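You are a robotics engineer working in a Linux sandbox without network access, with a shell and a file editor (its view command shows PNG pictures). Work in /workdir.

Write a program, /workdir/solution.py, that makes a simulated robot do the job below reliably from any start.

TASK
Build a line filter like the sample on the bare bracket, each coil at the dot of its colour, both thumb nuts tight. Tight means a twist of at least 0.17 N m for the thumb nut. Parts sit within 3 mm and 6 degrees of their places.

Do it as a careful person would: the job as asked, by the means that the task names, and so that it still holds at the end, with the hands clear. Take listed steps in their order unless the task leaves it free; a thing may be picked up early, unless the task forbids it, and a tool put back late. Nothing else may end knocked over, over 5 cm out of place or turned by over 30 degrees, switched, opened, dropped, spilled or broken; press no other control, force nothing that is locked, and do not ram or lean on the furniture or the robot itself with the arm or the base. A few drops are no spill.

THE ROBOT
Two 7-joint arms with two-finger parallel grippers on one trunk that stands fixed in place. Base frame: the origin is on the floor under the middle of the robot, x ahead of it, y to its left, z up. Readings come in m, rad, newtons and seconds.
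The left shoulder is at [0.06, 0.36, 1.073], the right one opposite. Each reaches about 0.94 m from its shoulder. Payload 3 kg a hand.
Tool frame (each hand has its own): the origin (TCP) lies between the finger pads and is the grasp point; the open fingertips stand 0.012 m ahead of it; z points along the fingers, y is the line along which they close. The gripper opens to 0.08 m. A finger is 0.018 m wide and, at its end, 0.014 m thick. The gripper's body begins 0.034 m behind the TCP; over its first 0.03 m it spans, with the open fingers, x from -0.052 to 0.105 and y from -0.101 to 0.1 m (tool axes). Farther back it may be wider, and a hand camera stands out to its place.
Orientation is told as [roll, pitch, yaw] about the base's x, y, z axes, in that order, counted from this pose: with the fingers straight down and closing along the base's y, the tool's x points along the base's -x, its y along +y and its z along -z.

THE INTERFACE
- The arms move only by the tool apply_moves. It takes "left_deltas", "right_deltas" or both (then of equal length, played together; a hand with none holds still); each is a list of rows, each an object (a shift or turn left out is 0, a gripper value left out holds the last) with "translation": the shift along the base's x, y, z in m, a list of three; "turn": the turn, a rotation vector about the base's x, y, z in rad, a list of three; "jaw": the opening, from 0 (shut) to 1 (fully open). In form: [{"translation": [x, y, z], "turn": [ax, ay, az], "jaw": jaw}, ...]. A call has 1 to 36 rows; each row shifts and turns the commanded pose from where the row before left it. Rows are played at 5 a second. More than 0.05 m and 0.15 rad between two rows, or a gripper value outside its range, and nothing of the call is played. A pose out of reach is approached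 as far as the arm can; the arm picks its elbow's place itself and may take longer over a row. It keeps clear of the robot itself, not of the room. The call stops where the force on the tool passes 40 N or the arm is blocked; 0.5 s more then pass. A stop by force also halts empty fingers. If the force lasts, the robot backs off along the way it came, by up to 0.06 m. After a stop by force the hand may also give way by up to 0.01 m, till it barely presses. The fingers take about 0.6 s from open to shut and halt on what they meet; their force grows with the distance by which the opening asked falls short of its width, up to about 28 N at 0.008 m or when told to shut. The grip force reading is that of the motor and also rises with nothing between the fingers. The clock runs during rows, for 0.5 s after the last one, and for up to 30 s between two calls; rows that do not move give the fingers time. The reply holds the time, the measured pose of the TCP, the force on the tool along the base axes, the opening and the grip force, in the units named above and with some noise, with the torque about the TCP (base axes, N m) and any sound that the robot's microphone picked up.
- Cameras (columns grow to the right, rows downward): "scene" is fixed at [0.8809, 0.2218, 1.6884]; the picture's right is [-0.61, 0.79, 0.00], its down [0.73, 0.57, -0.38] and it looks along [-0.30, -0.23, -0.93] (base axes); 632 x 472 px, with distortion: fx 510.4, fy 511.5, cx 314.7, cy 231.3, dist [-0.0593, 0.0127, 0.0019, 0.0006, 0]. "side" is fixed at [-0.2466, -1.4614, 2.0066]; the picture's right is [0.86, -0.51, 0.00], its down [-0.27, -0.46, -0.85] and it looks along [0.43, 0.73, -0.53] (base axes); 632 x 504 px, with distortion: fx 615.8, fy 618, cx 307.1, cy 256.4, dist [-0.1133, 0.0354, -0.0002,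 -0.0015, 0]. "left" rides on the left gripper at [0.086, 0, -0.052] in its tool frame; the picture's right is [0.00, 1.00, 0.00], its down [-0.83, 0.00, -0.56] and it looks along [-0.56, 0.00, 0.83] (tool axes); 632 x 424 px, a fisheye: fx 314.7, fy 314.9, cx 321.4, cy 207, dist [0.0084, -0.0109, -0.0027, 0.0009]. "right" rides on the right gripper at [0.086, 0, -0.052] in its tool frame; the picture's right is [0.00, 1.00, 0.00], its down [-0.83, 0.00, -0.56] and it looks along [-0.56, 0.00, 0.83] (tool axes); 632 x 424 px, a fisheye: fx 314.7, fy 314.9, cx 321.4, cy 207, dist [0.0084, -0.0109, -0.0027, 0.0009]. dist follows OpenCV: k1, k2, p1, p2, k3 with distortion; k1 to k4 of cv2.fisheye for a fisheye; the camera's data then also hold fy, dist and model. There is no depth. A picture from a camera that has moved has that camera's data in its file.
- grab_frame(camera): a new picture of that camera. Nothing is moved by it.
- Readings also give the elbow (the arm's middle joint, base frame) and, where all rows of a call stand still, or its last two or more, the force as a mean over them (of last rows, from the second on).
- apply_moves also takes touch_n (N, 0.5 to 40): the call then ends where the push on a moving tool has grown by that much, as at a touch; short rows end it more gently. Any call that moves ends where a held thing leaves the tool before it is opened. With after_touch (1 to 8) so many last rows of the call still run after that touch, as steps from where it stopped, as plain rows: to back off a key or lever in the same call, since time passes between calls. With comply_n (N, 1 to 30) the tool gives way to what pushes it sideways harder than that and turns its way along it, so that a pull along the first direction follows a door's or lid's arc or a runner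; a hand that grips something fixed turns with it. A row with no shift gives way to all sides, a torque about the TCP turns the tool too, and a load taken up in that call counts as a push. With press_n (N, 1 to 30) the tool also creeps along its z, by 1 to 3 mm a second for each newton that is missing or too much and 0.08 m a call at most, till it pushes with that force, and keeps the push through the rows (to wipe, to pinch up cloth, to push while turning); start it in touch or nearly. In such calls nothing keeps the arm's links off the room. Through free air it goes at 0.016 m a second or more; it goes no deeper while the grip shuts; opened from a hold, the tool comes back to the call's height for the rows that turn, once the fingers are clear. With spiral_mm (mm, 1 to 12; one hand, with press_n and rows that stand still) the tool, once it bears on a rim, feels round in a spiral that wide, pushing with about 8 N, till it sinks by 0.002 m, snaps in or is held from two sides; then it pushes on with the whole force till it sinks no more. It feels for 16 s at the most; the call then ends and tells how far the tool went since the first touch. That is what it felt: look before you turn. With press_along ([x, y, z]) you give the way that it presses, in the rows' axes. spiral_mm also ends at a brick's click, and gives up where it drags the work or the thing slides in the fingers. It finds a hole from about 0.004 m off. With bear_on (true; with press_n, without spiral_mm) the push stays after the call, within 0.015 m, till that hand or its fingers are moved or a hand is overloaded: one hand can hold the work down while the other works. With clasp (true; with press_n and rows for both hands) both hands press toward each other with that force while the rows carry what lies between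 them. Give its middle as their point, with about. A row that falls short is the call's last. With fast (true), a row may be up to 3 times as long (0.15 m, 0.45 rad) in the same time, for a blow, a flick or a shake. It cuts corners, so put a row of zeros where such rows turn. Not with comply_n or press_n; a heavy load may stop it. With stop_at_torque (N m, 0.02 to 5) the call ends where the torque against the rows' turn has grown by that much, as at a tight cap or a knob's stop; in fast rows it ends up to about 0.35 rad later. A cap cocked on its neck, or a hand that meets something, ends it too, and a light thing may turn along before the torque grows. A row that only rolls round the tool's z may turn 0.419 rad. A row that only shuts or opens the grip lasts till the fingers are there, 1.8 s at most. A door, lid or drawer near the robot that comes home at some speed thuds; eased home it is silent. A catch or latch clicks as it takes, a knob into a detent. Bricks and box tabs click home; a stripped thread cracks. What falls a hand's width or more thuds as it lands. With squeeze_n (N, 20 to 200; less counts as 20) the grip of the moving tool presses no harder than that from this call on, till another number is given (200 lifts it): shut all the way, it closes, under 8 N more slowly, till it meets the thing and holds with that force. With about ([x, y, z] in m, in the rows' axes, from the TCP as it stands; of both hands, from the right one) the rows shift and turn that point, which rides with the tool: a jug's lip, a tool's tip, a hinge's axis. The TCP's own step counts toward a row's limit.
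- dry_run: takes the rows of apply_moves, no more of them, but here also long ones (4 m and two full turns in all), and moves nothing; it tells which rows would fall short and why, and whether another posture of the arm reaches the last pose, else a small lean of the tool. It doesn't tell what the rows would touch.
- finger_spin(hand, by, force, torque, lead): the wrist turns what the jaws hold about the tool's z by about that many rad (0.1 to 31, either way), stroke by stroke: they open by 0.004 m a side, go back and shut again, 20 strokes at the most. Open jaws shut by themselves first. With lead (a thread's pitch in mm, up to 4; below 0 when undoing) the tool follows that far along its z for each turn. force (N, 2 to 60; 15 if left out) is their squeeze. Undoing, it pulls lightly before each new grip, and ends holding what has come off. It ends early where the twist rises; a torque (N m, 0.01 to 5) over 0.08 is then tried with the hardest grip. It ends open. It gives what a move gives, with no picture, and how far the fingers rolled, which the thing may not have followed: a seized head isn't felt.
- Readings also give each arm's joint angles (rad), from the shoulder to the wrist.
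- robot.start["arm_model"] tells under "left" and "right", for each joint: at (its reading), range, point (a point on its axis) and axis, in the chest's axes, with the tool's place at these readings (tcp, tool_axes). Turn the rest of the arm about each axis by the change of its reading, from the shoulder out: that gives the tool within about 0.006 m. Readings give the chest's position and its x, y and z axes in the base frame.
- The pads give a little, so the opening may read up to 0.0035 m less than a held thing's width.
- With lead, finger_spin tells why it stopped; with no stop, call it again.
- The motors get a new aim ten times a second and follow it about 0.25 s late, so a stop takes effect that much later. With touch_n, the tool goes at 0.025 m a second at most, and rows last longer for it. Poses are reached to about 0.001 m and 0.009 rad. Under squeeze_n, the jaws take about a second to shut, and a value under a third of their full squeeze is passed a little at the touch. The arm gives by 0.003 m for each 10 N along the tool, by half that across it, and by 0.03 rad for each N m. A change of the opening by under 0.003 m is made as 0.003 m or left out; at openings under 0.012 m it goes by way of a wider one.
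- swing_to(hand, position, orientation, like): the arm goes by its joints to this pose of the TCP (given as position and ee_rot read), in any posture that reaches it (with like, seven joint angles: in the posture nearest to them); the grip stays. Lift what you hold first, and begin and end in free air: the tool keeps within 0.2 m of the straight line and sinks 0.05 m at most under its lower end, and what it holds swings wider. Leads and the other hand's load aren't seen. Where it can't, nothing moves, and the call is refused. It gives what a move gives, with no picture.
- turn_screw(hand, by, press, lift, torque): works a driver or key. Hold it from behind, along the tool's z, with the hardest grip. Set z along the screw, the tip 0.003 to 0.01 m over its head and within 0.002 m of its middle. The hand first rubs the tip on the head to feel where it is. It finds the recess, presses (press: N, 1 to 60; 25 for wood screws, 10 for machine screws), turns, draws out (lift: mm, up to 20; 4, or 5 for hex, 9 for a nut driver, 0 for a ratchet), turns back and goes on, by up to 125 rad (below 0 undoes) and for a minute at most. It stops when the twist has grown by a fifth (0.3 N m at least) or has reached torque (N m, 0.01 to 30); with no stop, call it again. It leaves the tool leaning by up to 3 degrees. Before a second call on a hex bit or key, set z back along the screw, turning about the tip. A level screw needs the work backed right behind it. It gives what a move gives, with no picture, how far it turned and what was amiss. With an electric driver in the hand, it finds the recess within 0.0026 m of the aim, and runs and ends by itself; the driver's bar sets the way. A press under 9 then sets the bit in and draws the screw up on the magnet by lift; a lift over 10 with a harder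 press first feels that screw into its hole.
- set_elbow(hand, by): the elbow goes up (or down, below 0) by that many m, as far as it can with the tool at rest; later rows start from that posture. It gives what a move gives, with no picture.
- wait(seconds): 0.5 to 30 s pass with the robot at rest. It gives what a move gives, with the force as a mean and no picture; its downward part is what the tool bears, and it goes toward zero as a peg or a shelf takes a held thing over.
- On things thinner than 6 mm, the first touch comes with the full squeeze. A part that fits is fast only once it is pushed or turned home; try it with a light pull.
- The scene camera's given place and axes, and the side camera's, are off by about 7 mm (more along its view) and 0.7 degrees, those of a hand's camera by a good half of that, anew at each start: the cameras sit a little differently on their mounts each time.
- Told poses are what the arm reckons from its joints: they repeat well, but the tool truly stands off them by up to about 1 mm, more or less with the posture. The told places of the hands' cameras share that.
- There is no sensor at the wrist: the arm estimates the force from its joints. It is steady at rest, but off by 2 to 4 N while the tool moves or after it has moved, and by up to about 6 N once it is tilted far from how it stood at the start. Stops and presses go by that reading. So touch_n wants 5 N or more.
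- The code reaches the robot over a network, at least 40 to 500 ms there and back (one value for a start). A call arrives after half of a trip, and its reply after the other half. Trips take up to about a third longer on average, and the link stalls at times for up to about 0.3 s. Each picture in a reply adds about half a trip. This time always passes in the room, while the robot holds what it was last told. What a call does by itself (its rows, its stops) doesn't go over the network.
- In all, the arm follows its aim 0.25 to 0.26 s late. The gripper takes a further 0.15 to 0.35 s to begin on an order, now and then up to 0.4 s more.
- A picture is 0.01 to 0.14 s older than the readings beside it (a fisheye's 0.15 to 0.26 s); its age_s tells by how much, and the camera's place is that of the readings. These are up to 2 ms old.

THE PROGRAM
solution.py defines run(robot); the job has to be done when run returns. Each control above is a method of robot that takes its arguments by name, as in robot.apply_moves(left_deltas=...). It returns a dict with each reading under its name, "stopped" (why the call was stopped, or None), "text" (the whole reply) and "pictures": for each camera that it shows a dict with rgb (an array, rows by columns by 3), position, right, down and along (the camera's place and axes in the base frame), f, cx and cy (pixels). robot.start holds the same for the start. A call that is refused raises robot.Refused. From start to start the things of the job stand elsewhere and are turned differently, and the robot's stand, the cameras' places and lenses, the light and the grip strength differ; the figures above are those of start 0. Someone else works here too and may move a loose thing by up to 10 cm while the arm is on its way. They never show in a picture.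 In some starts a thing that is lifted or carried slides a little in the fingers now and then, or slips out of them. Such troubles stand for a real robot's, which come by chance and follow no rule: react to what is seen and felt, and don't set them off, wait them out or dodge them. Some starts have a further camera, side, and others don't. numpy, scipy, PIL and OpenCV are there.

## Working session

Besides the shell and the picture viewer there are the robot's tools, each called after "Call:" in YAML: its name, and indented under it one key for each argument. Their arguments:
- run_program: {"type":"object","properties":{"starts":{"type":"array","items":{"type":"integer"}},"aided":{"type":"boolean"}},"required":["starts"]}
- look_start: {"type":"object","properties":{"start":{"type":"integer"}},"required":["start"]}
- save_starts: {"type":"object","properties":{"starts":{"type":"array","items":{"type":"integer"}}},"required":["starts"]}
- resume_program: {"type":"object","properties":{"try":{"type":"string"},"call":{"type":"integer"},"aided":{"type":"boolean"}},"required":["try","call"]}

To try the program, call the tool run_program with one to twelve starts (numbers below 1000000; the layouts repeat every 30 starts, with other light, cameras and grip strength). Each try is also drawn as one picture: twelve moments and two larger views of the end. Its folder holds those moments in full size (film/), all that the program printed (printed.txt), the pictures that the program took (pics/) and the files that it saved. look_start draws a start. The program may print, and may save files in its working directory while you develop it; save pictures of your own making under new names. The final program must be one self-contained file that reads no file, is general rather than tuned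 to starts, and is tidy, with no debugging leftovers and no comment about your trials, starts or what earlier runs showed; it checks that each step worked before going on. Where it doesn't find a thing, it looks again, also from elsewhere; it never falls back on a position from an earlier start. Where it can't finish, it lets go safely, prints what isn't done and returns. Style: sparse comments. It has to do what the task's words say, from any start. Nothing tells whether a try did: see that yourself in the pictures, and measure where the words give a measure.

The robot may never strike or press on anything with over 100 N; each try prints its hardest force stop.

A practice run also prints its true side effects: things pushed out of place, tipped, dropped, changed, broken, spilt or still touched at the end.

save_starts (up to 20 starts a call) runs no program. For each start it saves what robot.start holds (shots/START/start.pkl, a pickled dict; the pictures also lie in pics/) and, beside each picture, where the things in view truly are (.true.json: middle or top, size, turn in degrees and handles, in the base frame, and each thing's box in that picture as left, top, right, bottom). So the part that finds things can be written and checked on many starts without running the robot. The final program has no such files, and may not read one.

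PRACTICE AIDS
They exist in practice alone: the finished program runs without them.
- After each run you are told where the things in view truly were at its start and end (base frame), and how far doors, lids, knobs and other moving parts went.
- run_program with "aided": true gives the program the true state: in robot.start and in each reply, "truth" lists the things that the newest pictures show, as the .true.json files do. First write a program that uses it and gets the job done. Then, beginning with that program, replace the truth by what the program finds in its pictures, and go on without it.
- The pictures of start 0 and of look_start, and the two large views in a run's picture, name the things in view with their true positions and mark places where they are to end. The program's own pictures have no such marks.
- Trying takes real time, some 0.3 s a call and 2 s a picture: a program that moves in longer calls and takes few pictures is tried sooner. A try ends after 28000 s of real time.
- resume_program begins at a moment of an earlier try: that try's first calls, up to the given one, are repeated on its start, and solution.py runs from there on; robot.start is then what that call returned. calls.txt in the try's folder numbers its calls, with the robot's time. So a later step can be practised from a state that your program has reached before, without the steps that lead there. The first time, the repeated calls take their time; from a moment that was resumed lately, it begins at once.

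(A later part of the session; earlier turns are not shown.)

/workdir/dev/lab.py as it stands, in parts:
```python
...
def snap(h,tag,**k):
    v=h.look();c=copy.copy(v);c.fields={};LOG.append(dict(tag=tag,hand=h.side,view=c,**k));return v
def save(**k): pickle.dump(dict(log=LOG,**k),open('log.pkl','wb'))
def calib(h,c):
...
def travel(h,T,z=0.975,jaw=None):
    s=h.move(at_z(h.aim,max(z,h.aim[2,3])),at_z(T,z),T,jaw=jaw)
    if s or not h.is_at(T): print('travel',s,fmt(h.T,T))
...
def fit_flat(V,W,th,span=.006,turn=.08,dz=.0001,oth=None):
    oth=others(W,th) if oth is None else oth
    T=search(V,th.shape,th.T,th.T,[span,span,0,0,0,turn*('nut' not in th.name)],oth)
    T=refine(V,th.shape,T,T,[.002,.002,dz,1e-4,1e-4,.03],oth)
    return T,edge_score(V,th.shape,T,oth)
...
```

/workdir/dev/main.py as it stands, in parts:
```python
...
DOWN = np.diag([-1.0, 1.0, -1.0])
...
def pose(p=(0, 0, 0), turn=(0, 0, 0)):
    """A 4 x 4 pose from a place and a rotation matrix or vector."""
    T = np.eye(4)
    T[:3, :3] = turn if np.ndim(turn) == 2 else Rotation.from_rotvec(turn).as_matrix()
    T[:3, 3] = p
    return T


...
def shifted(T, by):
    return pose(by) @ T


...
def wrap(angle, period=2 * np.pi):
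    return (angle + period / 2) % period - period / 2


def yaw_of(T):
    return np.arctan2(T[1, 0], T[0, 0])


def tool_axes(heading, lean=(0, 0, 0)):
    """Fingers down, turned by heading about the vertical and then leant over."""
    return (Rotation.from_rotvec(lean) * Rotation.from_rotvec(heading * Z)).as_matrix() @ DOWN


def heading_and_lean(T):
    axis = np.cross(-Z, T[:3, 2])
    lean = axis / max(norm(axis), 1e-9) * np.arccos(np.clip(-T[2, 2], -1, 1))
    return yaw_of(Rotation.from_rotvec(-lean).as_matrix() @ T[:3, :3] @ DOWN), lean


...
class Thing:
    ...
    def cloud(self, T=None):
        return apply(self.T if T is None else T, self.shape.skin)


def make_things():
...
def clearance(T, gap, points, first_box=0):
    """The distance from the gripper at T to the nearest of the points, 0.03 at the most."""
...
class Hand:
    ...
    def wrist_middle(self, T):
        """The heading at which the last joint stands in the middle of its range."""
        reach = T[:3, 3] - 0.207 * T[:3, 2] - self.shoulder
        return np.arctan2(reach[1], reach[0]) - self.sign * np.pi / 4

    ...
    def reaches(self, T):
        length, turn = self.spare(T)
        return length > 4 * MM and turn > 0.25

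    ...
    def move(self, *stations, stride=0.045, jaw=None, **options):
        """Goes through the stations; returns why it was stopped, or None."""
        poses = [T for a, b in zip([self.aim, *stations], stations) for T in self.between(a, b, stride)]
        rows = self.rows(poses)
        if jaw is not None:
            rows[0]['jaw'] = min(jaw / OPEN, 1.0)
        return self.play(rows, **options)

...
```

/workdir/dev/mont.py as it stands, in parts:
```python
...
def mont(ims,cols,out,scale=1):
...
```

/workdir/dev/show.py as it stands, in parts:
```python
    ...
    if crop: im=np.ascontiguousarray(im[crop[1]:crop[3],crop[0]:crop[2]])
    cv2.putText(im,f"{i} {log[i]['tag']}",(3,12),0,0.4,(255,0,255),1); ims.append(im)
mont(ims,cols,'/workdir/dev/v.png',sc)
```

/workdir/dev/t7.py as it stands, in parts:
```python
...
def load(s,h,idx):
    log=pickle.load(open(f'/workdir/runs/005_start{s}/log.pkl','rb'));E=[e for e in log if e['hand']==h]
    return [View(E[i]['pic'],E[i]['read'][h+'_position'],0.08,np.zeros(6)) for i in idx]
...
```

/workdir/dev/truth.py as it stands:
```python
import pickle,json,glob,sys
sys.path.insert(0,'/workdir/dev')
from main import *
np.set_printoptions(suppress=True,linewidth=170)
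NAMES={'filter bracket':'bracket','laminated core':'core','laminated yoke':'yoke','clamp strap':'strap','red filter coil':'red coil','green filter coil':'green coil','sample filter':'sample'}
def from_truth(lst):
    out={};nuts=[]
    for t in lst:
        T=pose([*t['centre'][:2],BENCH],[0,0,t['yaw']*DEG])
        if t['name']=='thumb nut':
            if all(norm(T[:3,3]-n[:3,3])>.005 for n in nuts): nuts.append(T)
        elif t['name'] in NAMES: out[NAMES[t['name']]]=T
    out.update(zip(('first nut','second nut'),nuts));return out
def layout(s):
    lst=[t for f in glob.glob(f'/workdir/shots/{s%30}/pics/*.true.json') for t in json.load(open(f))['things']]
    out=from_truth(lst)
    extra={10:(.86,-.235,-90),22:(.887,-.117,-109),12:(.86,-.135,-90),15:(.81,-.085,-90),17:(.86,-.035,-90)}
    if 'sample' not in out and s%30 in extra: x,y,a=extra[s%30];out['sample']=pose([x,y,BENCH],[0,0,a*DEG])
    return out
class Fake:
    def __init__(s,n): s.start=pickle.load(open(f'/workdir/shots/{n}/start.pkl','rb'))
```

Call:
run_program:
  starts: [2,3]
  aided: true

```text
start 2: the program ran to its end; ended at 119 s after 86 calls; force stops 0; side effects: wj red coil is still touched; picture: runs/007_start2/film.png
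truly, at the start (base frame, m): filter bracket middle [0.623, 0.17, 0.81], turned -178.0 degrees; laminated core middle [0.652, 0.306, 0.788], turned -150.0 degrees; laminated yoke middle [0.671, -0.02, 0.767], turned -64.0 degrees; clamp strap middle [0.749, 0.127, 0.764], turned -92.0 degrees; red filter coil middle [0.648, 0.065, 0.78], turned -43.0 degrees; green filter coil middle [0.721, 0.408, 0.78], turned 156.0 degrees; thumb nut middle [0.573, -0.087, 0.766], turned -99.0 degrees; thumb nut middle [0.585, 0.041, 0.766], turned -92.0 degrees; sample filter middle [0.76, -0.085, 0.827], turned -90.0 degrees
truly, at the end (base frame, m): filter bracket middle [0.622, 0.171, 0.81], turned -176.0 degrees; laminated core middle [0.621, 0.171, 0.804], turned -176.0 degrees; laminated yoke middle [0.671, -0.02, 0.767], turned -64.0 degrees; clamp strap middle [0.749, 0.127, 0.764], turned -92.0 degrees; red filter coil middle [0.645, 0.173, 0.81], turned 4.0 degrees; green filter coil middle [0.721, 0.408, 0.78], turned 156.0 degrees; thumb nut middle [0.573, -0.087, 0.766], turned -99.0 degrees; thumb nut middle [0.585, 0.041, 0.766], turned -92.0 degrees; choke core middle [0.865, 0.158, 0.778], turned -70.0 degrees; copper coil middle [0.852, 0.24, 0.778], turned -125.0 degrees; copper coil middle [0.865, 0.171, 0.778], turned -70.0 degrees; choke core middle [0.856, 0.253, 0.778], turned -125.0 degrees; copper coil middle [0.873, 0.148, 0.778], turned -70.0 degrees; copper coil middle [0.866, 0.261, 0.778], turned -125.0 degrees; steel yoke middle [0.881, 0.235, 0.778], turned -125.0 degrees; steel yoke middle [0.894, 0.169, 0.778], turned -70.0 degrees
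[ 3.3 -1.5 -6.9 -3.5 10.8  3.6] 0.7603 True
core 2.121067349445762 [-22.5  -0.   53. ] [180.   0.  -0.]
 pre [-0.19  0.21  0.02] [0.   0.   0.08] [  0.64 208.  ]
 open None [-0.04 -0.18  0.21] [0.   0.   0.01] [  0.57 175.  ] tool [-0.6   0.55 -0.45] [ 0.    0.29 -0.07]
 shut gap 0.0219 rel [-2.   -0.76  1.75] [-0.13 -1.89 -0.42] [  0.58 160.  ]
 up gap 0.0218 rel [0.61 0.04 0.2 ] [ 0.22 -0.34 -0.48] [  0.7 145. ] F [-0.1  0.8 -4.7]
 hover rel [-1.86 -0.7   1.6 ] [-0.13 -2.08 -0.34] [  0.52 162.  ] B [ 0.05 -0.31 -0.59] [ 0.    0.   -0.15] [  0.65 257.  ]
  settled [-0.43  0.49  8.15] [ 0.38  0.01 -0.07]
 hover rel [-1.7  -0.73  1.49] [-0.2  -2.23 -0.23] [  0.53 161.  ] B [-0.06 -0.17 -0.17] [-0.    0.    0.07] [  0.66 256.  ]
  settled [-0.24  0.09  8.7 ] [-0.09 -0.18  0.26]
 down stopped in row 6 (le [-0.02  0.33  2.85] [-0.09 -0.3   0.37] [ 0.2  0.  -1.8]
 rel [-1.83 -0.76  1.41] [-0.2  -2.21 -0.14] [  0.56 161.  ] [ 0.   0.1 -1.6]
 after [-1.94  0.26 16.22] [-0.   -0.    1.26] [  0.44 208.  ]
red coil 1.3201258736084265 [-0.  0. 40.] [  0. 180.  -0.]
 pre [-0.31  0.18  0.04] [-0.    0.    0.16] [  0.86 139.  ]
 open None [-0.62 -0.    0.8 ] [-0.    0.    0.07] [  0.83 139.  ] tool [-0.17  0.7   0.67] [ 0.11  0.17 -0.24]
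 shut gap 0.0397 rel [ 0.87  0.05 -1.43] [ 0.08 -0.28  0.  ] [  0.84 117.  ]
 up gap 0.0397 rel [ 0.79  0.05 -1.39] [ 0.17 -0.32 -0.01] [  0.86 117.  ] F [-1.4  0.  -1.6]
 hover rel [ 3.25  0.06 -2.18] [-0.06 -3.92  0.06] [  0.71 119.  ] B [ 0.05  0.26 -0.01] [-0.    0.   -0.03] [  0.68 264.  ]
  core [-1.93  0.17 16.24] [-0.   -0.    1.19] [  0.43 168.  ]
  settled [ 0.02 -0.26 46.05] [-0.06 -0.08 -0.28]
 hover rel [ 4.1  -0.67 -3.06] [ 0.09 -1.99 -0.28] [  0.34 129.  ] B [-0.06  0.   -0.09] [ 0.   -0.    0.01] [  0.63 272.  ]
  core [-3.17  0.3  16.26] [-0.   -0.    1.74] [  0.35 159.  ]
  settled [-0.06  0.1  46.73] [0.03 0.02 0.3 ]
 down stopped in row 13 (l [-1.11 -0.1  24.58] [-0.08  0.71 -0.1 ] [-2.8 -2.8  0.7]
 rel [ 4.09 -0.81 -3.11] [ 0.23 -1.79 -0.36] [  0.33 129.  ] [-3.3 -2.9 -0.1]
time_s: 116.1
left_position: [0.6454, 0.1726, 0.834]
left_ee_rot: [-0.014, 0.014, 0.07]
left_ft_force: [2.7, -1.8, 6.6]
left_mean force: [-1.69, -0.77, 6.06]
left_moment: [0.04, 0.09, 0.17]
left_finger_gap: 0.0396
left_gripper_force: 38.2
left_joint angles: [0.185, 0.545, 0.124, 1.963, -0.079, 0.646
 spiral [-8.02  0.64  7.47] [-0.89 -1.18  0.72] [ 2.7 -1.8  6.6]
 down stopped in row 4 (le [-8.02  1.29  7.46] [-0.66 -1.3   0.71] [ 2.7 -1.9  0.3]

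start 3: the program ran to its end; ended at 273 s after 195 calls; force stops 3, the hardest at 47 N; side effects: none; picture: runs/007_start3/film.png
truly, at the start (base frame, m): filter bracket middle [0.666, 0.238, 0.81], turned -89.0 degrees; laminated core middle [0.829, 0.314, 0.788], turned -101.0 degrees; laminated yoke middle [0.649, -0.119, 0.767], turned 53.0 degrees; clamp strap middle [0.78, 0.135, 0.764], turned -75.0 degrees; red filter coil middle [0.665, 0.07, 0.78], turned -68.0 degrees; green filter coil middle [0.76, 0.24, 0.78], turned -17.0 degrees; thumb nut middle [0.709, 0.002, 0.766], turned -71.0 degrees; thumb nut middle [0.654, -0.014, 0.766], turned 95.0 degrees; sample filter middle [0.806, -0.102, 0.827], turned -94.0 degrees; copper coil middle [0.902, 0.24, 0.778], turned -125.0 degrees; choke core middle [0.906, 0.253, 0.778], turned -125.0 degrees
truly, at the end (base frame, m): filter bracket middle [0.665, 0.309, 0.81], turned -85.0 degrees; laminated core middle [0.666, 0.31, 0.804], turned -86.0 degrees; laminated yoke middle [0.633, -0.096, 0.767], turned 77.0 degrees; clamp strap middle [0.682, 0.245, 0.817], turned -70.0 degrees; red filter coil middle [0.663, 0.334, 0.81], turned -86.0 degrees; green filter coil middle [0.668, 0.286, 0.81], turned 94.0 degrees; thumb nut middle [0.709, 0.002, 0.766], turned -71.0 degrees; thumb nut middle [0.654, -0.014, 0.766], turned 95.0 degrees; copper coil middle [0.902, 0.24, 0.778], turned -125.0 degrees; choke core middle [0.906, 0.253, 0.778], turned -125.0 degrees; copper coil middle [0.916, 0.261, 0.778], turned -125.0 degrees; copper coil middle [0.915, 0.171, 0.778], turned -70.0 degrees; choke core middle [0.915, 0.158, 0.778], turned -70.0 degrees; steel yoke middle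 [0.931, 0.235, 0.778], turned -125.0 degrees; copper coil middle [0.923, 0.148, 0.778], turned -70.0 degrees; steel yoke middle [0.944, 0.169, 0.778], turned -70.0 degrees
[0.   0.   0.16] [  0.69 110.  ]
 open None [-0.11  0.09  0.03] [-0.    0.   -0.19] [  0.72 109.  ] tool [ 0.69 -1.04 -0.27] [-0.4   0.11  0.08]
 shut gap 0.0217 rel [-2.84  0.2   2.26] [ 0.51 -2.1   0.41] [ 0.65 85.  ]
 up gap 0.0217 rel [-0.93  0.    0.34] [ 0.48 -0.23 -0.08] [ 0.81 86.  ] F [-1.5 -1.1 -2.6]
travel stopped in row 3 (left hand): the held thing left the tool; the commanded pose is now the measured one [-355.63  -19.16  -77.96] [-0.04 -0.4  38.2 ]
 hover rel [-3.34  0.24 -1.96] [ 0.42  6.99 -0.1 ] [ 0.24 54.  ] B [ 0. -0. -0.] [-0.  0. -0.] [0. 0.]
  core [-0.51 -0.67 16.64] [ 0.   -0.    1.23] [0. 0.]
  settled [ 0.85 -0.55  5.94] [-0.26  0.   -0.12]
 hover rel [-3.25  0.46 -2.  ] [0.3  6.95 0.11] [ 0.2 54. ] B [ 3.61  4.12 -0.26] [ 0.    0.   -0.62] [  0.09 216.  ]
  core [ 0.79 -1.54 16.64] [ 0.   -0.    2.32] [ 0.2 11. ]
  settled [-0.1  -0.83  4.93] [0.12 0.27 0.01]
 down None [ 0.72 -0.57 -1.47] [0.12 0.27 0.01] [-2.5 -0.9 -0.5]
 rel [-3.16  0.64 -2.05] [0.29 6.95 0.18] [ 0.13 54.  ] [-2.5 -1.  -0.4]
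 after [ 1.64 -2.47 72.55] [   0.      0.   -179.38] [ 0.13 98.  ]
strap 1.4774146278184357 [-0.   -0.   13.83] [ -0. 180.   0.]
 pre [-0.52  0.13 -0.02] [ 0.    0.   -0.14] [  0.68 142.  ]
 open None [ 0.21 -0.04 -0.16] [-0.   -0.    0.05] [  0.65 103.  ] tool [-0.34 -0.04  0.23] [-0.17  0.11  0.14]
 shut gap 0.0285 rel [ 0.09 -0.   -0.29] [ 0.33 -0.26 -0.22] [ 0.63 86.  ]
 up gap 0.0285 rel [ 0.28 -0.02 -0.13] [ 0.36 -0.46 -0.22] [ 0.82 86.  ] F [-0.5  0.1 -1.8]
 hover rel [0.18 0.04 0.45] [ 0.34 -0.05 -0.34] [ 0.76 88.  ] B [0.77 5.3  0.23] [0.   0.   3.86] [  0.12 178.  ]
  settled [ 0.03  0.17 23.17] [-0.23  0.24 -0.27]
 hover rel [0.2  0.05 0.19] [ 0.33 -0.06 -0.33] [ 0.8 87. ] B [ 0.45  0.49 -0.05] [0.   0.   0.22] [  0.09 172.  ]
  settled [-0.32 -0.22 23.18] [-0.21  0.23  0.01]
 down stopped in row 7 (le [-0.51 -0.   13.48] [-0.21  0.23  0.01] [-1.1 -0.4  1. ]
 rel [0.23 0.05 0.08] [ 0.34  0.05 -0.29] [ 0.79 88.  ] [-1.1 -0.4  0.8]
time_s: 264.3
left_position: [0.6701, 0.2319, 0.8632]
left_ee_rot: [0.011, 0.007, -1.459]
left_ft_force: [-0.2, -3.2, 7.3]
left_mean force: [-1.4, -0.98, 6.43]
left_moment: [0.11, -0.17, 0.1]
left_finger_gap: 0.0285
left_gripper_force: 28.9
left_joint angles: [-0.066, 0.52, 0.286, 1.939, -0.234, 0.7
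 spiral [ 0.45 -1.27 10.19] [0.3  0.34 1.9 ] [-0.2 -3.2  7.3]
 down stopped in row 6 (le [-0.77 -2.02  3.68] [0.07 0.17 0.99] [-1.7 -1.5  0.3]
 after [-3.05  2.79 79.85] [ 0.    0.   -0.13] [  0.09 130.  ]
```

```bash
cd /workdir; cat runs/007_start3/printed.txt | cut -c1-220 | head -50
```

```text
left mount [ 2.4  2.2  3.4 -9.6  3.7 -4.7] 0.7597 True
core 2.1210666216788443 [-22.5   0.   53. ] [  -0. -180.   -0.]
 pre [0.57 0.15 0.01] [ 0.   -0.   -0.47] [  0.76 177.  ]
 open None [-0.15 -0.09  0.15] [-0.   -0.    0.02] [  0.72 117.  ] tool [-0.16 -0.07 -0.06] [-0.    0.29  0.21]
 shut gap 0.022 rel [ 0.24 -0.04 -0.09] [-0.03 -0.23 -0.26] [ 0.72 87.  ]
 up gap 0.022 rel [ 0.02 -0.01  0.01] [ 0.02 -0.12 -0.26] [ 0.85 87.  ] F [-1.6 -0.2 -3.9]
 hover rel [-1.14 -0.15  0.61] [-0.04 -1.44 -0.35] [ 0.68 91.  ] B [ 0.83  0.05 -0.76] [-0.   -0.   -0.14] [  0.69 253.  ]
  settled [ 0.07 -0.17  7.78] [-0.25  0.16  0.03]
 hover rel [-0.65 -0.16  0.36] [-0.2  -0.76 -0.34] [ 0.59 92.  ] B [ 0.14 -0.15 -0.19] [ 0.   -0.   -0.06] [  0.65 235.  ]
  settled [-0.2  -0.12  7.71] [0.2  0.22 0.07]
 down stopped in row 6 (le [0.07 0.03 1.13] [ 0.08 -0.07 -0.04] [-0.3 -0.1 -3.5]
 rel [-0.35 -0.13  0.23] [-0.1  -0.22 -0.24] [ 0.47 88.  ] [-0.2 -0.2 -3.8]
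 after [-0.68  0.39 16.7 ] [ 0.   -0.   -0.34] [  0.73 165.  ]
red coil 1.3201287651623248 [-0. -0. 40.] [   0. -180.    0.]
 pre [-0.35  0.06  0.03] [-0.    0.    0.13] [  0.8 139. ]
 open None [-0.08 -0.13  0.52] [-0.  -0.  -0.1] [  0.84 139.  ] tool [-0.65 -0.86 -0.44] [0.17 0.29 0.11]
 shut gap 0.0395 rel [ 0.84 -0.07 -0.16] [-0.2  -0.4  -0.06] [  0.8 117. ]
 up gap 0.0395 rel [ 0.69 -0.06 -0.06] [-0.2  -0.3  -0.04] [  0.82 117.  ] F [-0.9  0.3 -2.9]
 hover rel [ 0.85 -0.04 -0.17] [-0.19 -0.16 -0.04] [  0.77 117.  ] B [-0.17  0.04  0.15] [-0.   -0.   -0.02] [  0.7 241. ]
  core [ 0.17  0.57 16.68] [ 0.   -0.    0.46] [ 0.63 54.  ]
  settled [-0.29  0.09 45.81] [0.19 0.01 0.02]
 hover rel [ 0.82 -0.04 -0.15] [-0.14 -0.15 -0.04] [  0.75 117.  ] B [-0.12 -0.06 -0.02] [-0.   -0.    0.02] [  0.71 247.  ]
  core [ 0.56  0.52 16.68] [ 0.   -0.    0.31] [ 0.76 50.  ]
  settled [ 0.02 -0.09 45.91] [0.14 0.08 0.15]
 down stopped in row 5 (le [-0.61  0.12 40.71] [0.14 0.14 0.03] [-1.6  0.2 -2. ]
 rel [ 0.96 -0.05 -0.23] [-0.24  0.07  0.05] [  0.7 117. ] [-1.6  0.  -1.8]
time_s: 113.0
left_position: [0.6591, 0.2611, 0.8302]
left_ee_rot: [0.017, 0.003, -1.55]
left_ft_force: [2.3, 0.6, 6.3]
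left_mean force: [-0.5, 0.64, 4.97]
left_moment: [-0.04, -0.35, 0.17]
left_finger_gap: 0.0395
left_gripper_force: 29.5
left_joint angles: [-0.082, 0.543, 0.246, 2.007, -0.237, 0.6,
 spiral [-0.93 -5.91  0.92] [1.12 0.03 0.43] [2.3 0.6 6.3]
 after [-24.65  -2.4   30.96] [ 0.   -0.   -0.59] [ 0.23 91.  ]
green coil 1.8460178402393792 [ 0.  0. 40.] [180.  -0.   0.]
 pre [ 0.18 -0.16  0.04] [ 0.   -0.    0.08] [  0.84 139.  ]
 open None [ 0.45 -0.17  0.57] [ 0.   0.  -0.1] [  0.79 139.  ] tool [-0.55  0.61 -0.74] [ 0.    0.23 -0.24]
 shut gap 0.0395 rel [ 1.2   0.16 -0.8 ] [ 0.25 -0.36  0.1 ] [  0.85 117.  ]
 up gap 0.0395 rel [ 1.16  0.15 -0.78] [ 0.32 -0.33 -0.03] [  0.83 117.  ] F [-1.3 -0.3 -2.5]
 hover rel [1.19 0.01 4.08] [ 0.27 -0.58  0.01] [  0.78 117.  ] B [ 0.8  -4.09  0.3 ] [ 0.   -0.    0.92] [  0.62 193.  ]
  core [-0.85 -0.66 16.67] [ 0.   -0.    1.17] [ 0.64 93.  ]
  settled [ 0.09 -0.04 46.29] [-0.02 -0.05 -0.24]
 hover rel [ 1.01 -0.01  4.22] [ 0.24 -0.35  0.06] [  0.78 117.  ] B [-0.54 -0.07  0.01] [-0.    0.   -0.02] [  0.71 195.  ]
  core [-0.51 -0.67 16.64] [ 0.   -0.    1.23] [ 0.64 88.  ]
  settled [-0.14 -0.09 46.18] [-0.04 -0.28 -0.33]
 down None [ 0.79 -0.35  0.38] [ 0.07 -0.34 -0.33] [-1.5 -0.5  3.1]
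 rel [ 1.17 -0.45  4.18] [ 0.31 -0.42  0.07] [  0.4 123. ] [-1.3 -0.5  3. ]
```

View /workdir/runs/007_start3/film.png

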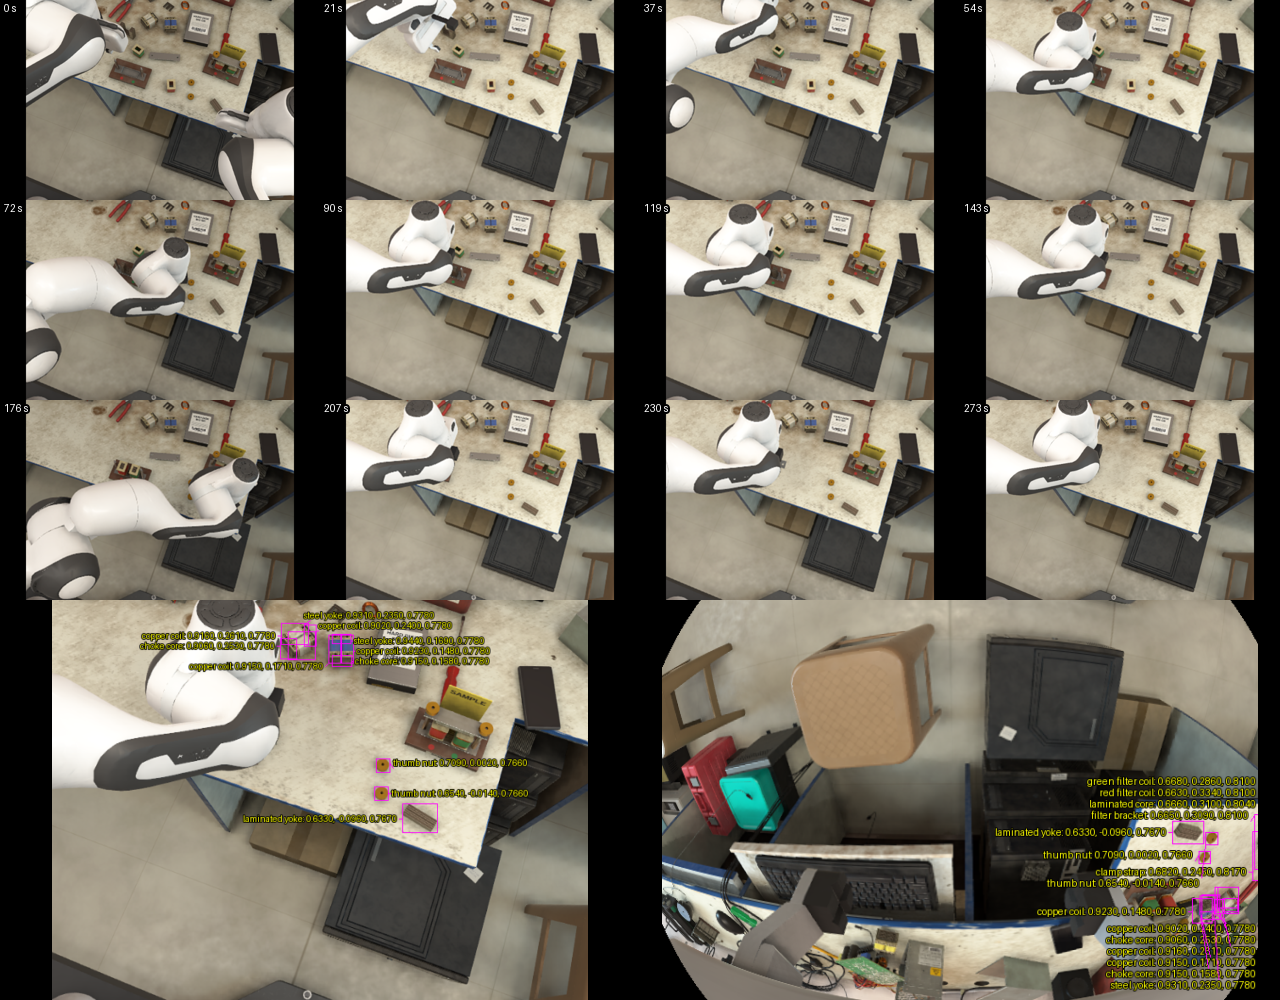

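```bash
cd /workdir/dev; cat > sh.py <<'E'
import sys;from draw import *;from mont import mont
d=pickle.load(open(f'/workdir/runs/{sys.argv[1]}/log.pkl','rb'));log=d['log']
if len(sys.argv)==2: print([(i,e['tag']) for i,e in enumerate(log)]);sys.exit()
crop=eval(sys.argv[5]) if len(sys.argv)>5 else (0,0,632,424);ims=[]
for i in eval(sys.argv[2]):
    im=np.ascontiguousarray(log[i]['view'].rgb[::-1,::-1,::-1][crop[1]:crop[3],crop[0]:crop[2]])
    im=cv2.resize(im,None,fx=float(sys.argv[4]),fy=float(sys.argv[4]),interpolation=cv2.INTER_CUBIC)
    cv2.putText(im,f"{i} {log[i]['tag']}",(3,12),0,0.45,(255,0,255),1); ims.append(im)
mont(ims,int(sys.argv[3]),'v.png')
E
python3 sh.py 007_start3; python3 sh.py 007_start3 "[4,5,7,9,11,13,15,17,18]" 3 1.6 "(170,20,450,300)"
```

```text
[(0, 'cal'), (1, 'cal'), (2, 'cal'), (3, 'cal'), (4, 'pre core'), (5, 'open core'), (6, 'shut core'), (7, 'up core'), (8, 'hover core'), (9, 'hover core'), (10, 'down core'), (11, 'after core'), (12, 'pre red coil'), (13, 'open red coil'), (14, 'shut red coil'), (15, 'up red coil'), (16, 'hover red coil'), (17, 'hover red coil'), (18, 'down red coil'), (19, 'spiral red coil'), (20, 'after red coil'), (21, 'pre green coil'), (22, 'open green coil'), (23, 'shut green coil'), (24, 'up green coil'), (25, 'hover green coil'), (26, 'hover green coil'), (27, 'down green coil'), (28, 'after green coil'), (29, 'pre yoke'), (30, 'open yoke'), (31, 'shut yoke'), (32, 'up yoke'), (33, 'hover yoke'), (34, 'hover yoke'), (35, 'down yoke'), (36, 'after yoke'), (37, 'pre strap'), (38, 'open strap'), (39, 'shut strap'), (40, 'up strap'), (41, 'hover strap'), (42, 'hover strap'), (43, 'down strap'), (44, 'spiral strap'), (45, 'after strap')]
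```

View /workdir/dev/v.png

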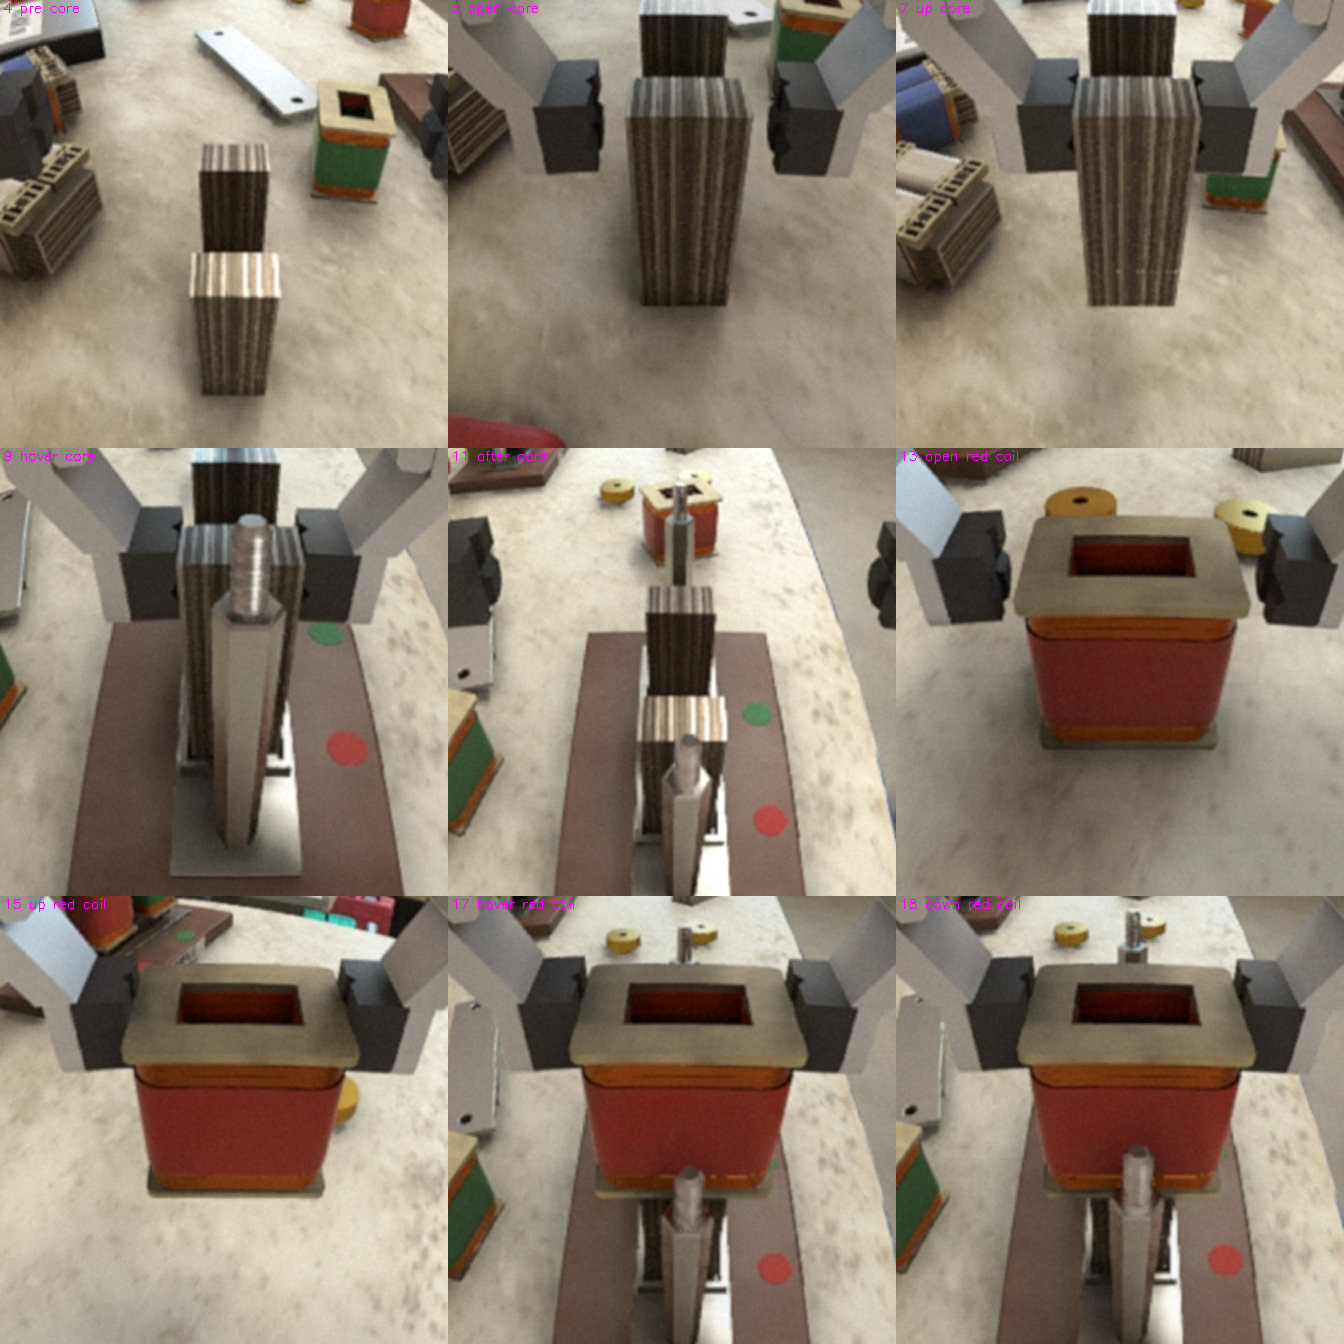

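```bash
cd /workdir/dev; python3 sh.py 007_start3 "[20,25,28,29,32,37,38,40,41]" 3 1.5 "(165,10,455,300)"
```

```text
(no output)
```

View /workdir/dev/v.png

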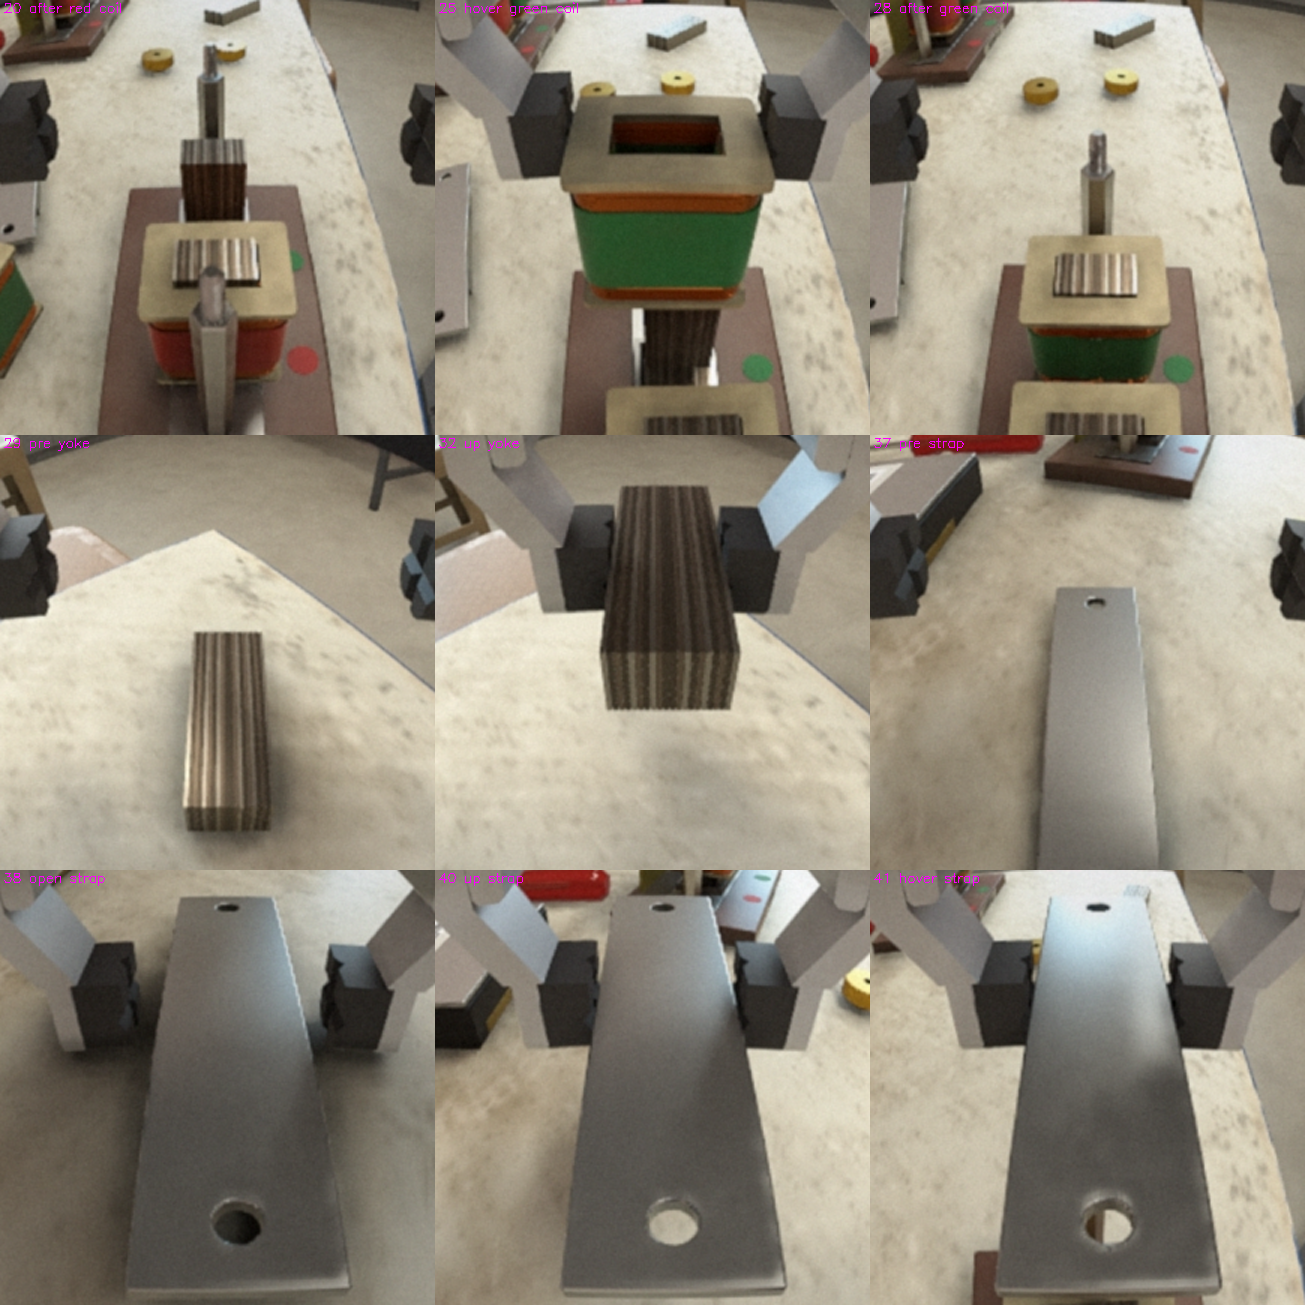

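```bash
cd /workdir/dev; cat > ../solution.py <<'E'
import sys; sys.path.insert(0,'/workdir/dev')
from lab import *
def run(robot):
    H=[Hand(robot,'left'),Hand(robot,'right')];W=make_things();L=from_truth(robot.start['truth'])
    for n in L: W[n].T=L[n]
    try:
        H[1].move(H[1].rest);h=H[0];V=calib(h,.22)
        for th in W.values():
            if th.T is not None:
                th.T[2,3]=h.bench;T,sc=fit_flat(V,W,th)
                if sc[1]>200: th.T=T
        obs=np.vstack([o.cloud() for o in W.values() if o.T is not None])
        for n in('bracket','core','red coil','green coil','yoke','strap','first nut','second nut'):
            th=W[n];top=th.shape.skin[:,2].max();k=0
            poses=[]
            for a in np.arange(4)*np.pi/2+yaw_of(th.T)+.25:
                R=tool_axes(a)
                for back in (.03,.08):
                    for up in(.025,.04,.06):
                        T=pose(th.T[:3,3]+(top+up)*Z-back*R[:,0],R)
                        if h.reaches(T) and min(clearance(shifted(T,t*Z),.08,obs) for t in(0,.03,.06))>.01: poses.append(T);break
            m=h.wrist_middle(th.T@pose(turn=DOWN))
            for T in sorted(poses,key=lambda T:wrap(heading_and_lean(T)[0]-m)):
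                travel(h,T,z=.92);snap(h,n)
            print(n,len(poses))
    finally: save(W={n:t.T for n,t in W.items()},mount=h.mount,bench=h.bench)
E
```

```text
(no output)
```

Call:
run_program:
  starts: [2,9,18]
  aided: true

```text
start 2: the program ran to its end; ended at 243 s after 150 calls; force stops 0; side effects: none; picture: runs/008_start2/film.png
truly, at the start (base frame, m): filter bracket middle [0.623, 0.17, 0.81], turned -178.0 degrees; laminated core middle [0.652, 0.306, 0.788], turned -150.0 degrees; laminated yoke middle [0.671, -0.02, 0.767], turned -64.0 degrees; clamp strap middle [0.749, 0.127, 0.764], turned -92.0 degrees; red filter coil middle [0.648, 0.065, 0.78], turned -43.0 degrees; green filter coil middle [0.721, 0.408, 0.78], turned 156.0 degrees; thumb nut middle [0.573, -0.087, 0.766], turned -99.0 degrees; thumb nut middle [0.585, 0.041, 0.766], turned -92.0 degrees; sample filter middle [0.76, -0.085, 0.827], turned -90.0 degrees
truly, at the end (base frame, m): filter bracket middle [0.623, 0.17, 0.81], turned -178.0 degrees; laminated core middle [0.652, 0.306, 0.788], turned -150.0 degrees; laminated yoke middle [0.671, -0.02, 0.767], turned -64.0 degrees; clamp strap middle [0.749, 0.127, 0.764], turned -92.0 degrees; red filter coil middle [0.648, 0.065, 0.78], turned -43.0 degrees; green filter coil middle [0.721, 0.408, 0.78], turned 156.0 degrees; thumb nut middle [0.573, -0.087, 0.766], turned -99.0 degrees; thumb nut middle [0.585, 0.041, 0.766], turned -92.0 degrees; sample filter middle [0.76, -0.085, 0.827], turned -90.0 degrees; choke core middle [0.865, 0.158, 0.778], turned -70.0 degrees; copper coil middle [0.873, 0.148, 0.778], turned -70.0 degrees; copper coil middle [0.865, 0.171,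 0.778], turned -70.0 degrees; hard disk middle [0.9, 0.045, 0.773], turned -84.0 degrees; steel yoke middle [0.894, 0.169, 0.778], turned -70.0 degrees; copper coil middle [0.852, 0.24, 0.778], turned -125.0 degrees; choke core middle [0.856, 0.253, 0.778], turned -125.0 degrees
left mount [ 3.3 -1.5 -7.  -2.9 10.7  3.9] 0.7601 True
bracket 6
core 6
red coil 8
green coil 7
yoke 2
strap 4
first nut 6
second nut 6

start 9: the program ran to its end; ended at 197 s after 116 calls; force stops 0; side effects: none; picture: runs/008_start9/film.png
truly, at the start (base frame, m): filter bracket middle [0.625, 0.043, 0.81], turned 79.0 degrees; laminated core middle [0.691, 0.172, 0.788], turned -23.0 degrees; laminated yoke middle [0.756, -0.091, 0.767], turned 16.0 degrees; clamp strap middle [0.741, 0.005, 0.764], turned -65.0 degrees; red filter coil middle [0.628, -0.099, 0.78], turned -180.0 degrees; green filter coil middle [0.584, 0.201, 0.78], turned 39.0 degrees; thumb nut middle [0.671, -0.152, 0.766], turned -81.0 degrees; thumb nut middle [0.611, -0.178, 0.766], turned -102.0 degrees; sample filter middle [0.759, -0.253, 0.827], turned -89.0 degrees; flat screwdriver middle [0.933, -0.22, 0.772], turned 5.0 degrees
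truly, at the end (base frame, m): filter bracket middle [0.625, 0.043, 0.81], turned 79.0 degrees; laminated core middle [0.691, 0.172, 0.788], turned -23.0 degrees; laminated yoke middle [0.756, -0.091, 0.767], turned 16.0 degrees; clamp strap middle [0.741, 0.005, 0.764], turned -65.0 degrees; red filter coil middle [0.684, -0.07, 0.78], turned 180.0 degrees; green filter coil middle [0.584, 0.201, 0.78], turned 39.0 degrees; thumb nut middle [0.671, -0.152, 0.766], turned -81.0 degrees; thumb nut middle [0.611, -0.178, 0.766], turned -102.0 degrees; sample filter middle [0.759, -0.253, 0.827], turned -89.0 degrees; flat screwdriver middle [0.933, -0.22, 0.772], turned 5.0 degrees; hard disk middle [0.9, -0.105, 0.773], turned -84.0 degrees; choke core middle [0.865, 0.008, 0.778], turned -70.0 degrees; copper coil middle [0.873, -0.002, 0.778], turned -70.0 degrees; copper coil middle [0.865, 0.021, 0.778], turned -70.0 degrees; steel yoke middle [0.894, 0.019, 0.778], turned -70.0 degrees; copper coil middle [0.852, 0.09, 0.778], turned -125.0 degrees
left mount [2.  2.4 2.2 2.  1.1 0.8] 0.7599 True
bracket 6
core 7
red coil 6
green coil 6
yoke 0
strap 3
first nut 2
second nut 4

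start 18: the program ran to its end; ended at 314 s after 145 calls; force stops 0; side effects: none; picture: runs/008_start18/film.png
truly, at the start (base frame, m): filter bracket middle [0.614, 0.089, 0.81], turned -82.0 degrees; laminated core middle [0.642, 0.237, 0.788], turned -11.0 degrees; laminated yoke middle [0.759, -0.063, 0.767], turned -68.0 degrees; clamp strap middle [0.742, 0.035, 0.764], turned 142.0 degrees; red filter coil middle [0.619, -0.093, 0.78], turned 120.0 degrees; green filter coil middle [0.754, 0.139, 0.78], turned -1.0 degrees; thumb nut middle [0.641, -0.179, 0.766], turned 37.0 degrees; thumb nut middle [0.567, -0.212, 0.766], turned -59.0 degrees; sample filter middle [0.747, -0.21, 0.827], turned -94.0 degrees; copper coil middle [0.852, 0.14, 0.778], turned -125.0 degrees; choke core middle [0.856, 0.153, 0.778], turned -125.0 degrees; copper coil middle [0.866, 0.161, 0.778], turned -125.0 degrees; steel yoke middle [0.881, 0.135, 0.778], turned -125.0 degrees; copper coil middle [0.865, 0.071, 0.778], turned -70.0 degrees; choke core middle [0.865, 0.058, 0.778], turned -70.0 degrees; copper coil middle [0.873, 0.048, 0.778], turned -70.0 degrees
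truly, at the end (base frame, m): filter bracket middle [0.614, 0.089, 0.81], turned -82.0 degrees; laminated core middle [0.642, 0.237, 0.788], turned -11.0 degrees; laminated yoke middle [0.759, -0.063, 0.767], turned -68.0 degrees; clamp strap middle [0.742, 0.035, 0.764], turned 142.0 degrees; red filter coil middle [0.619, -0.093, 0.78], turned 120.0 degrees; green filter coil middle [0.754, 0.139, 0.78], turned -1.0 degrees; thumb nut middle [0.641, -0.179, 0.766], turned 37.0 degrees; thumb nut middle [0.567, -0.212, 0.766], turned -59.0 degrees; sample filter middle [0.747, -0.21, 0.827], turned -94.0 degrees; flat screwdriver middle [0.933, -0.17, 0.772], turned 5.0 degrees; hard disk middle [0.9, -0.055, 0.773], turned -84.0 degrees; choke core middle [0.865, 0.058, 0.778], turned -70.0 degrees; copper coil middle [0.873, 0.048, 0.778], turned -70.0 degrees; copper coil middle [0.865, 0.071, 0.778], turned -70.0 degrees; steel yoke middle [0.894, 0.069, 0.778], turned -70.0 degrees; mobile phone middle [0.912, -0.356, 0.765], turned -71.0 degrees
left mount [ 7.  -2.7 -5.9 -6.6  8.7 -3.8] 0.7603 True
bracket 6
core 7
red coil 8
green coil 6
yoke 0
strap 5
first nut 4
second nut 7
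```

```bash
cd /workdir/dev; python3 sh.py 008_start18; python3 sh.py 008_start18 "[4,5,6,7,8,9]" 2 1.35 "(70,30,560,400)"
```

```text
[(0, 'cal'), (1, 'cal'), (2, 'cal'), (3, 'cal'), (4, 'bracket'), (5, 'bracket'), (6, 'bracket'), (7, 'bracket'), (8, 'bracket'), (9, 'bracket'), (10, 'core'), (11, 'core'), (12, 'core'), (13, 'core'), (14, 'core'), (15, 'core'), (16, 'core'), (17, 'red coil'), (18, 'red coil'), (19, 'red coil'), (20, 'red coil'), (21, 'red coil'), (22, 'red coil'), (23, 'red coil'), (24, 'red coil'), (25, 'green coil'), (26, 'green coil'), (27, 'green coil'), (28, 'green coil'), (29, 'green coil'), (30, 'green coil'), (31, 'strap'), (32, 'strap'), (33, 'strap'), (34, 'strap'), (35, 'strap'), (36, 'first nut'), (37, 'first nut'), (38, 'first nut'), (39, 'first nut'), (40, 'second nut'), (41, 'second nut'), (42, 'second nut'), (43, 'second nut'), (44, 'second nut'), (45, 'second nut'), (46, 'second nut')]
```

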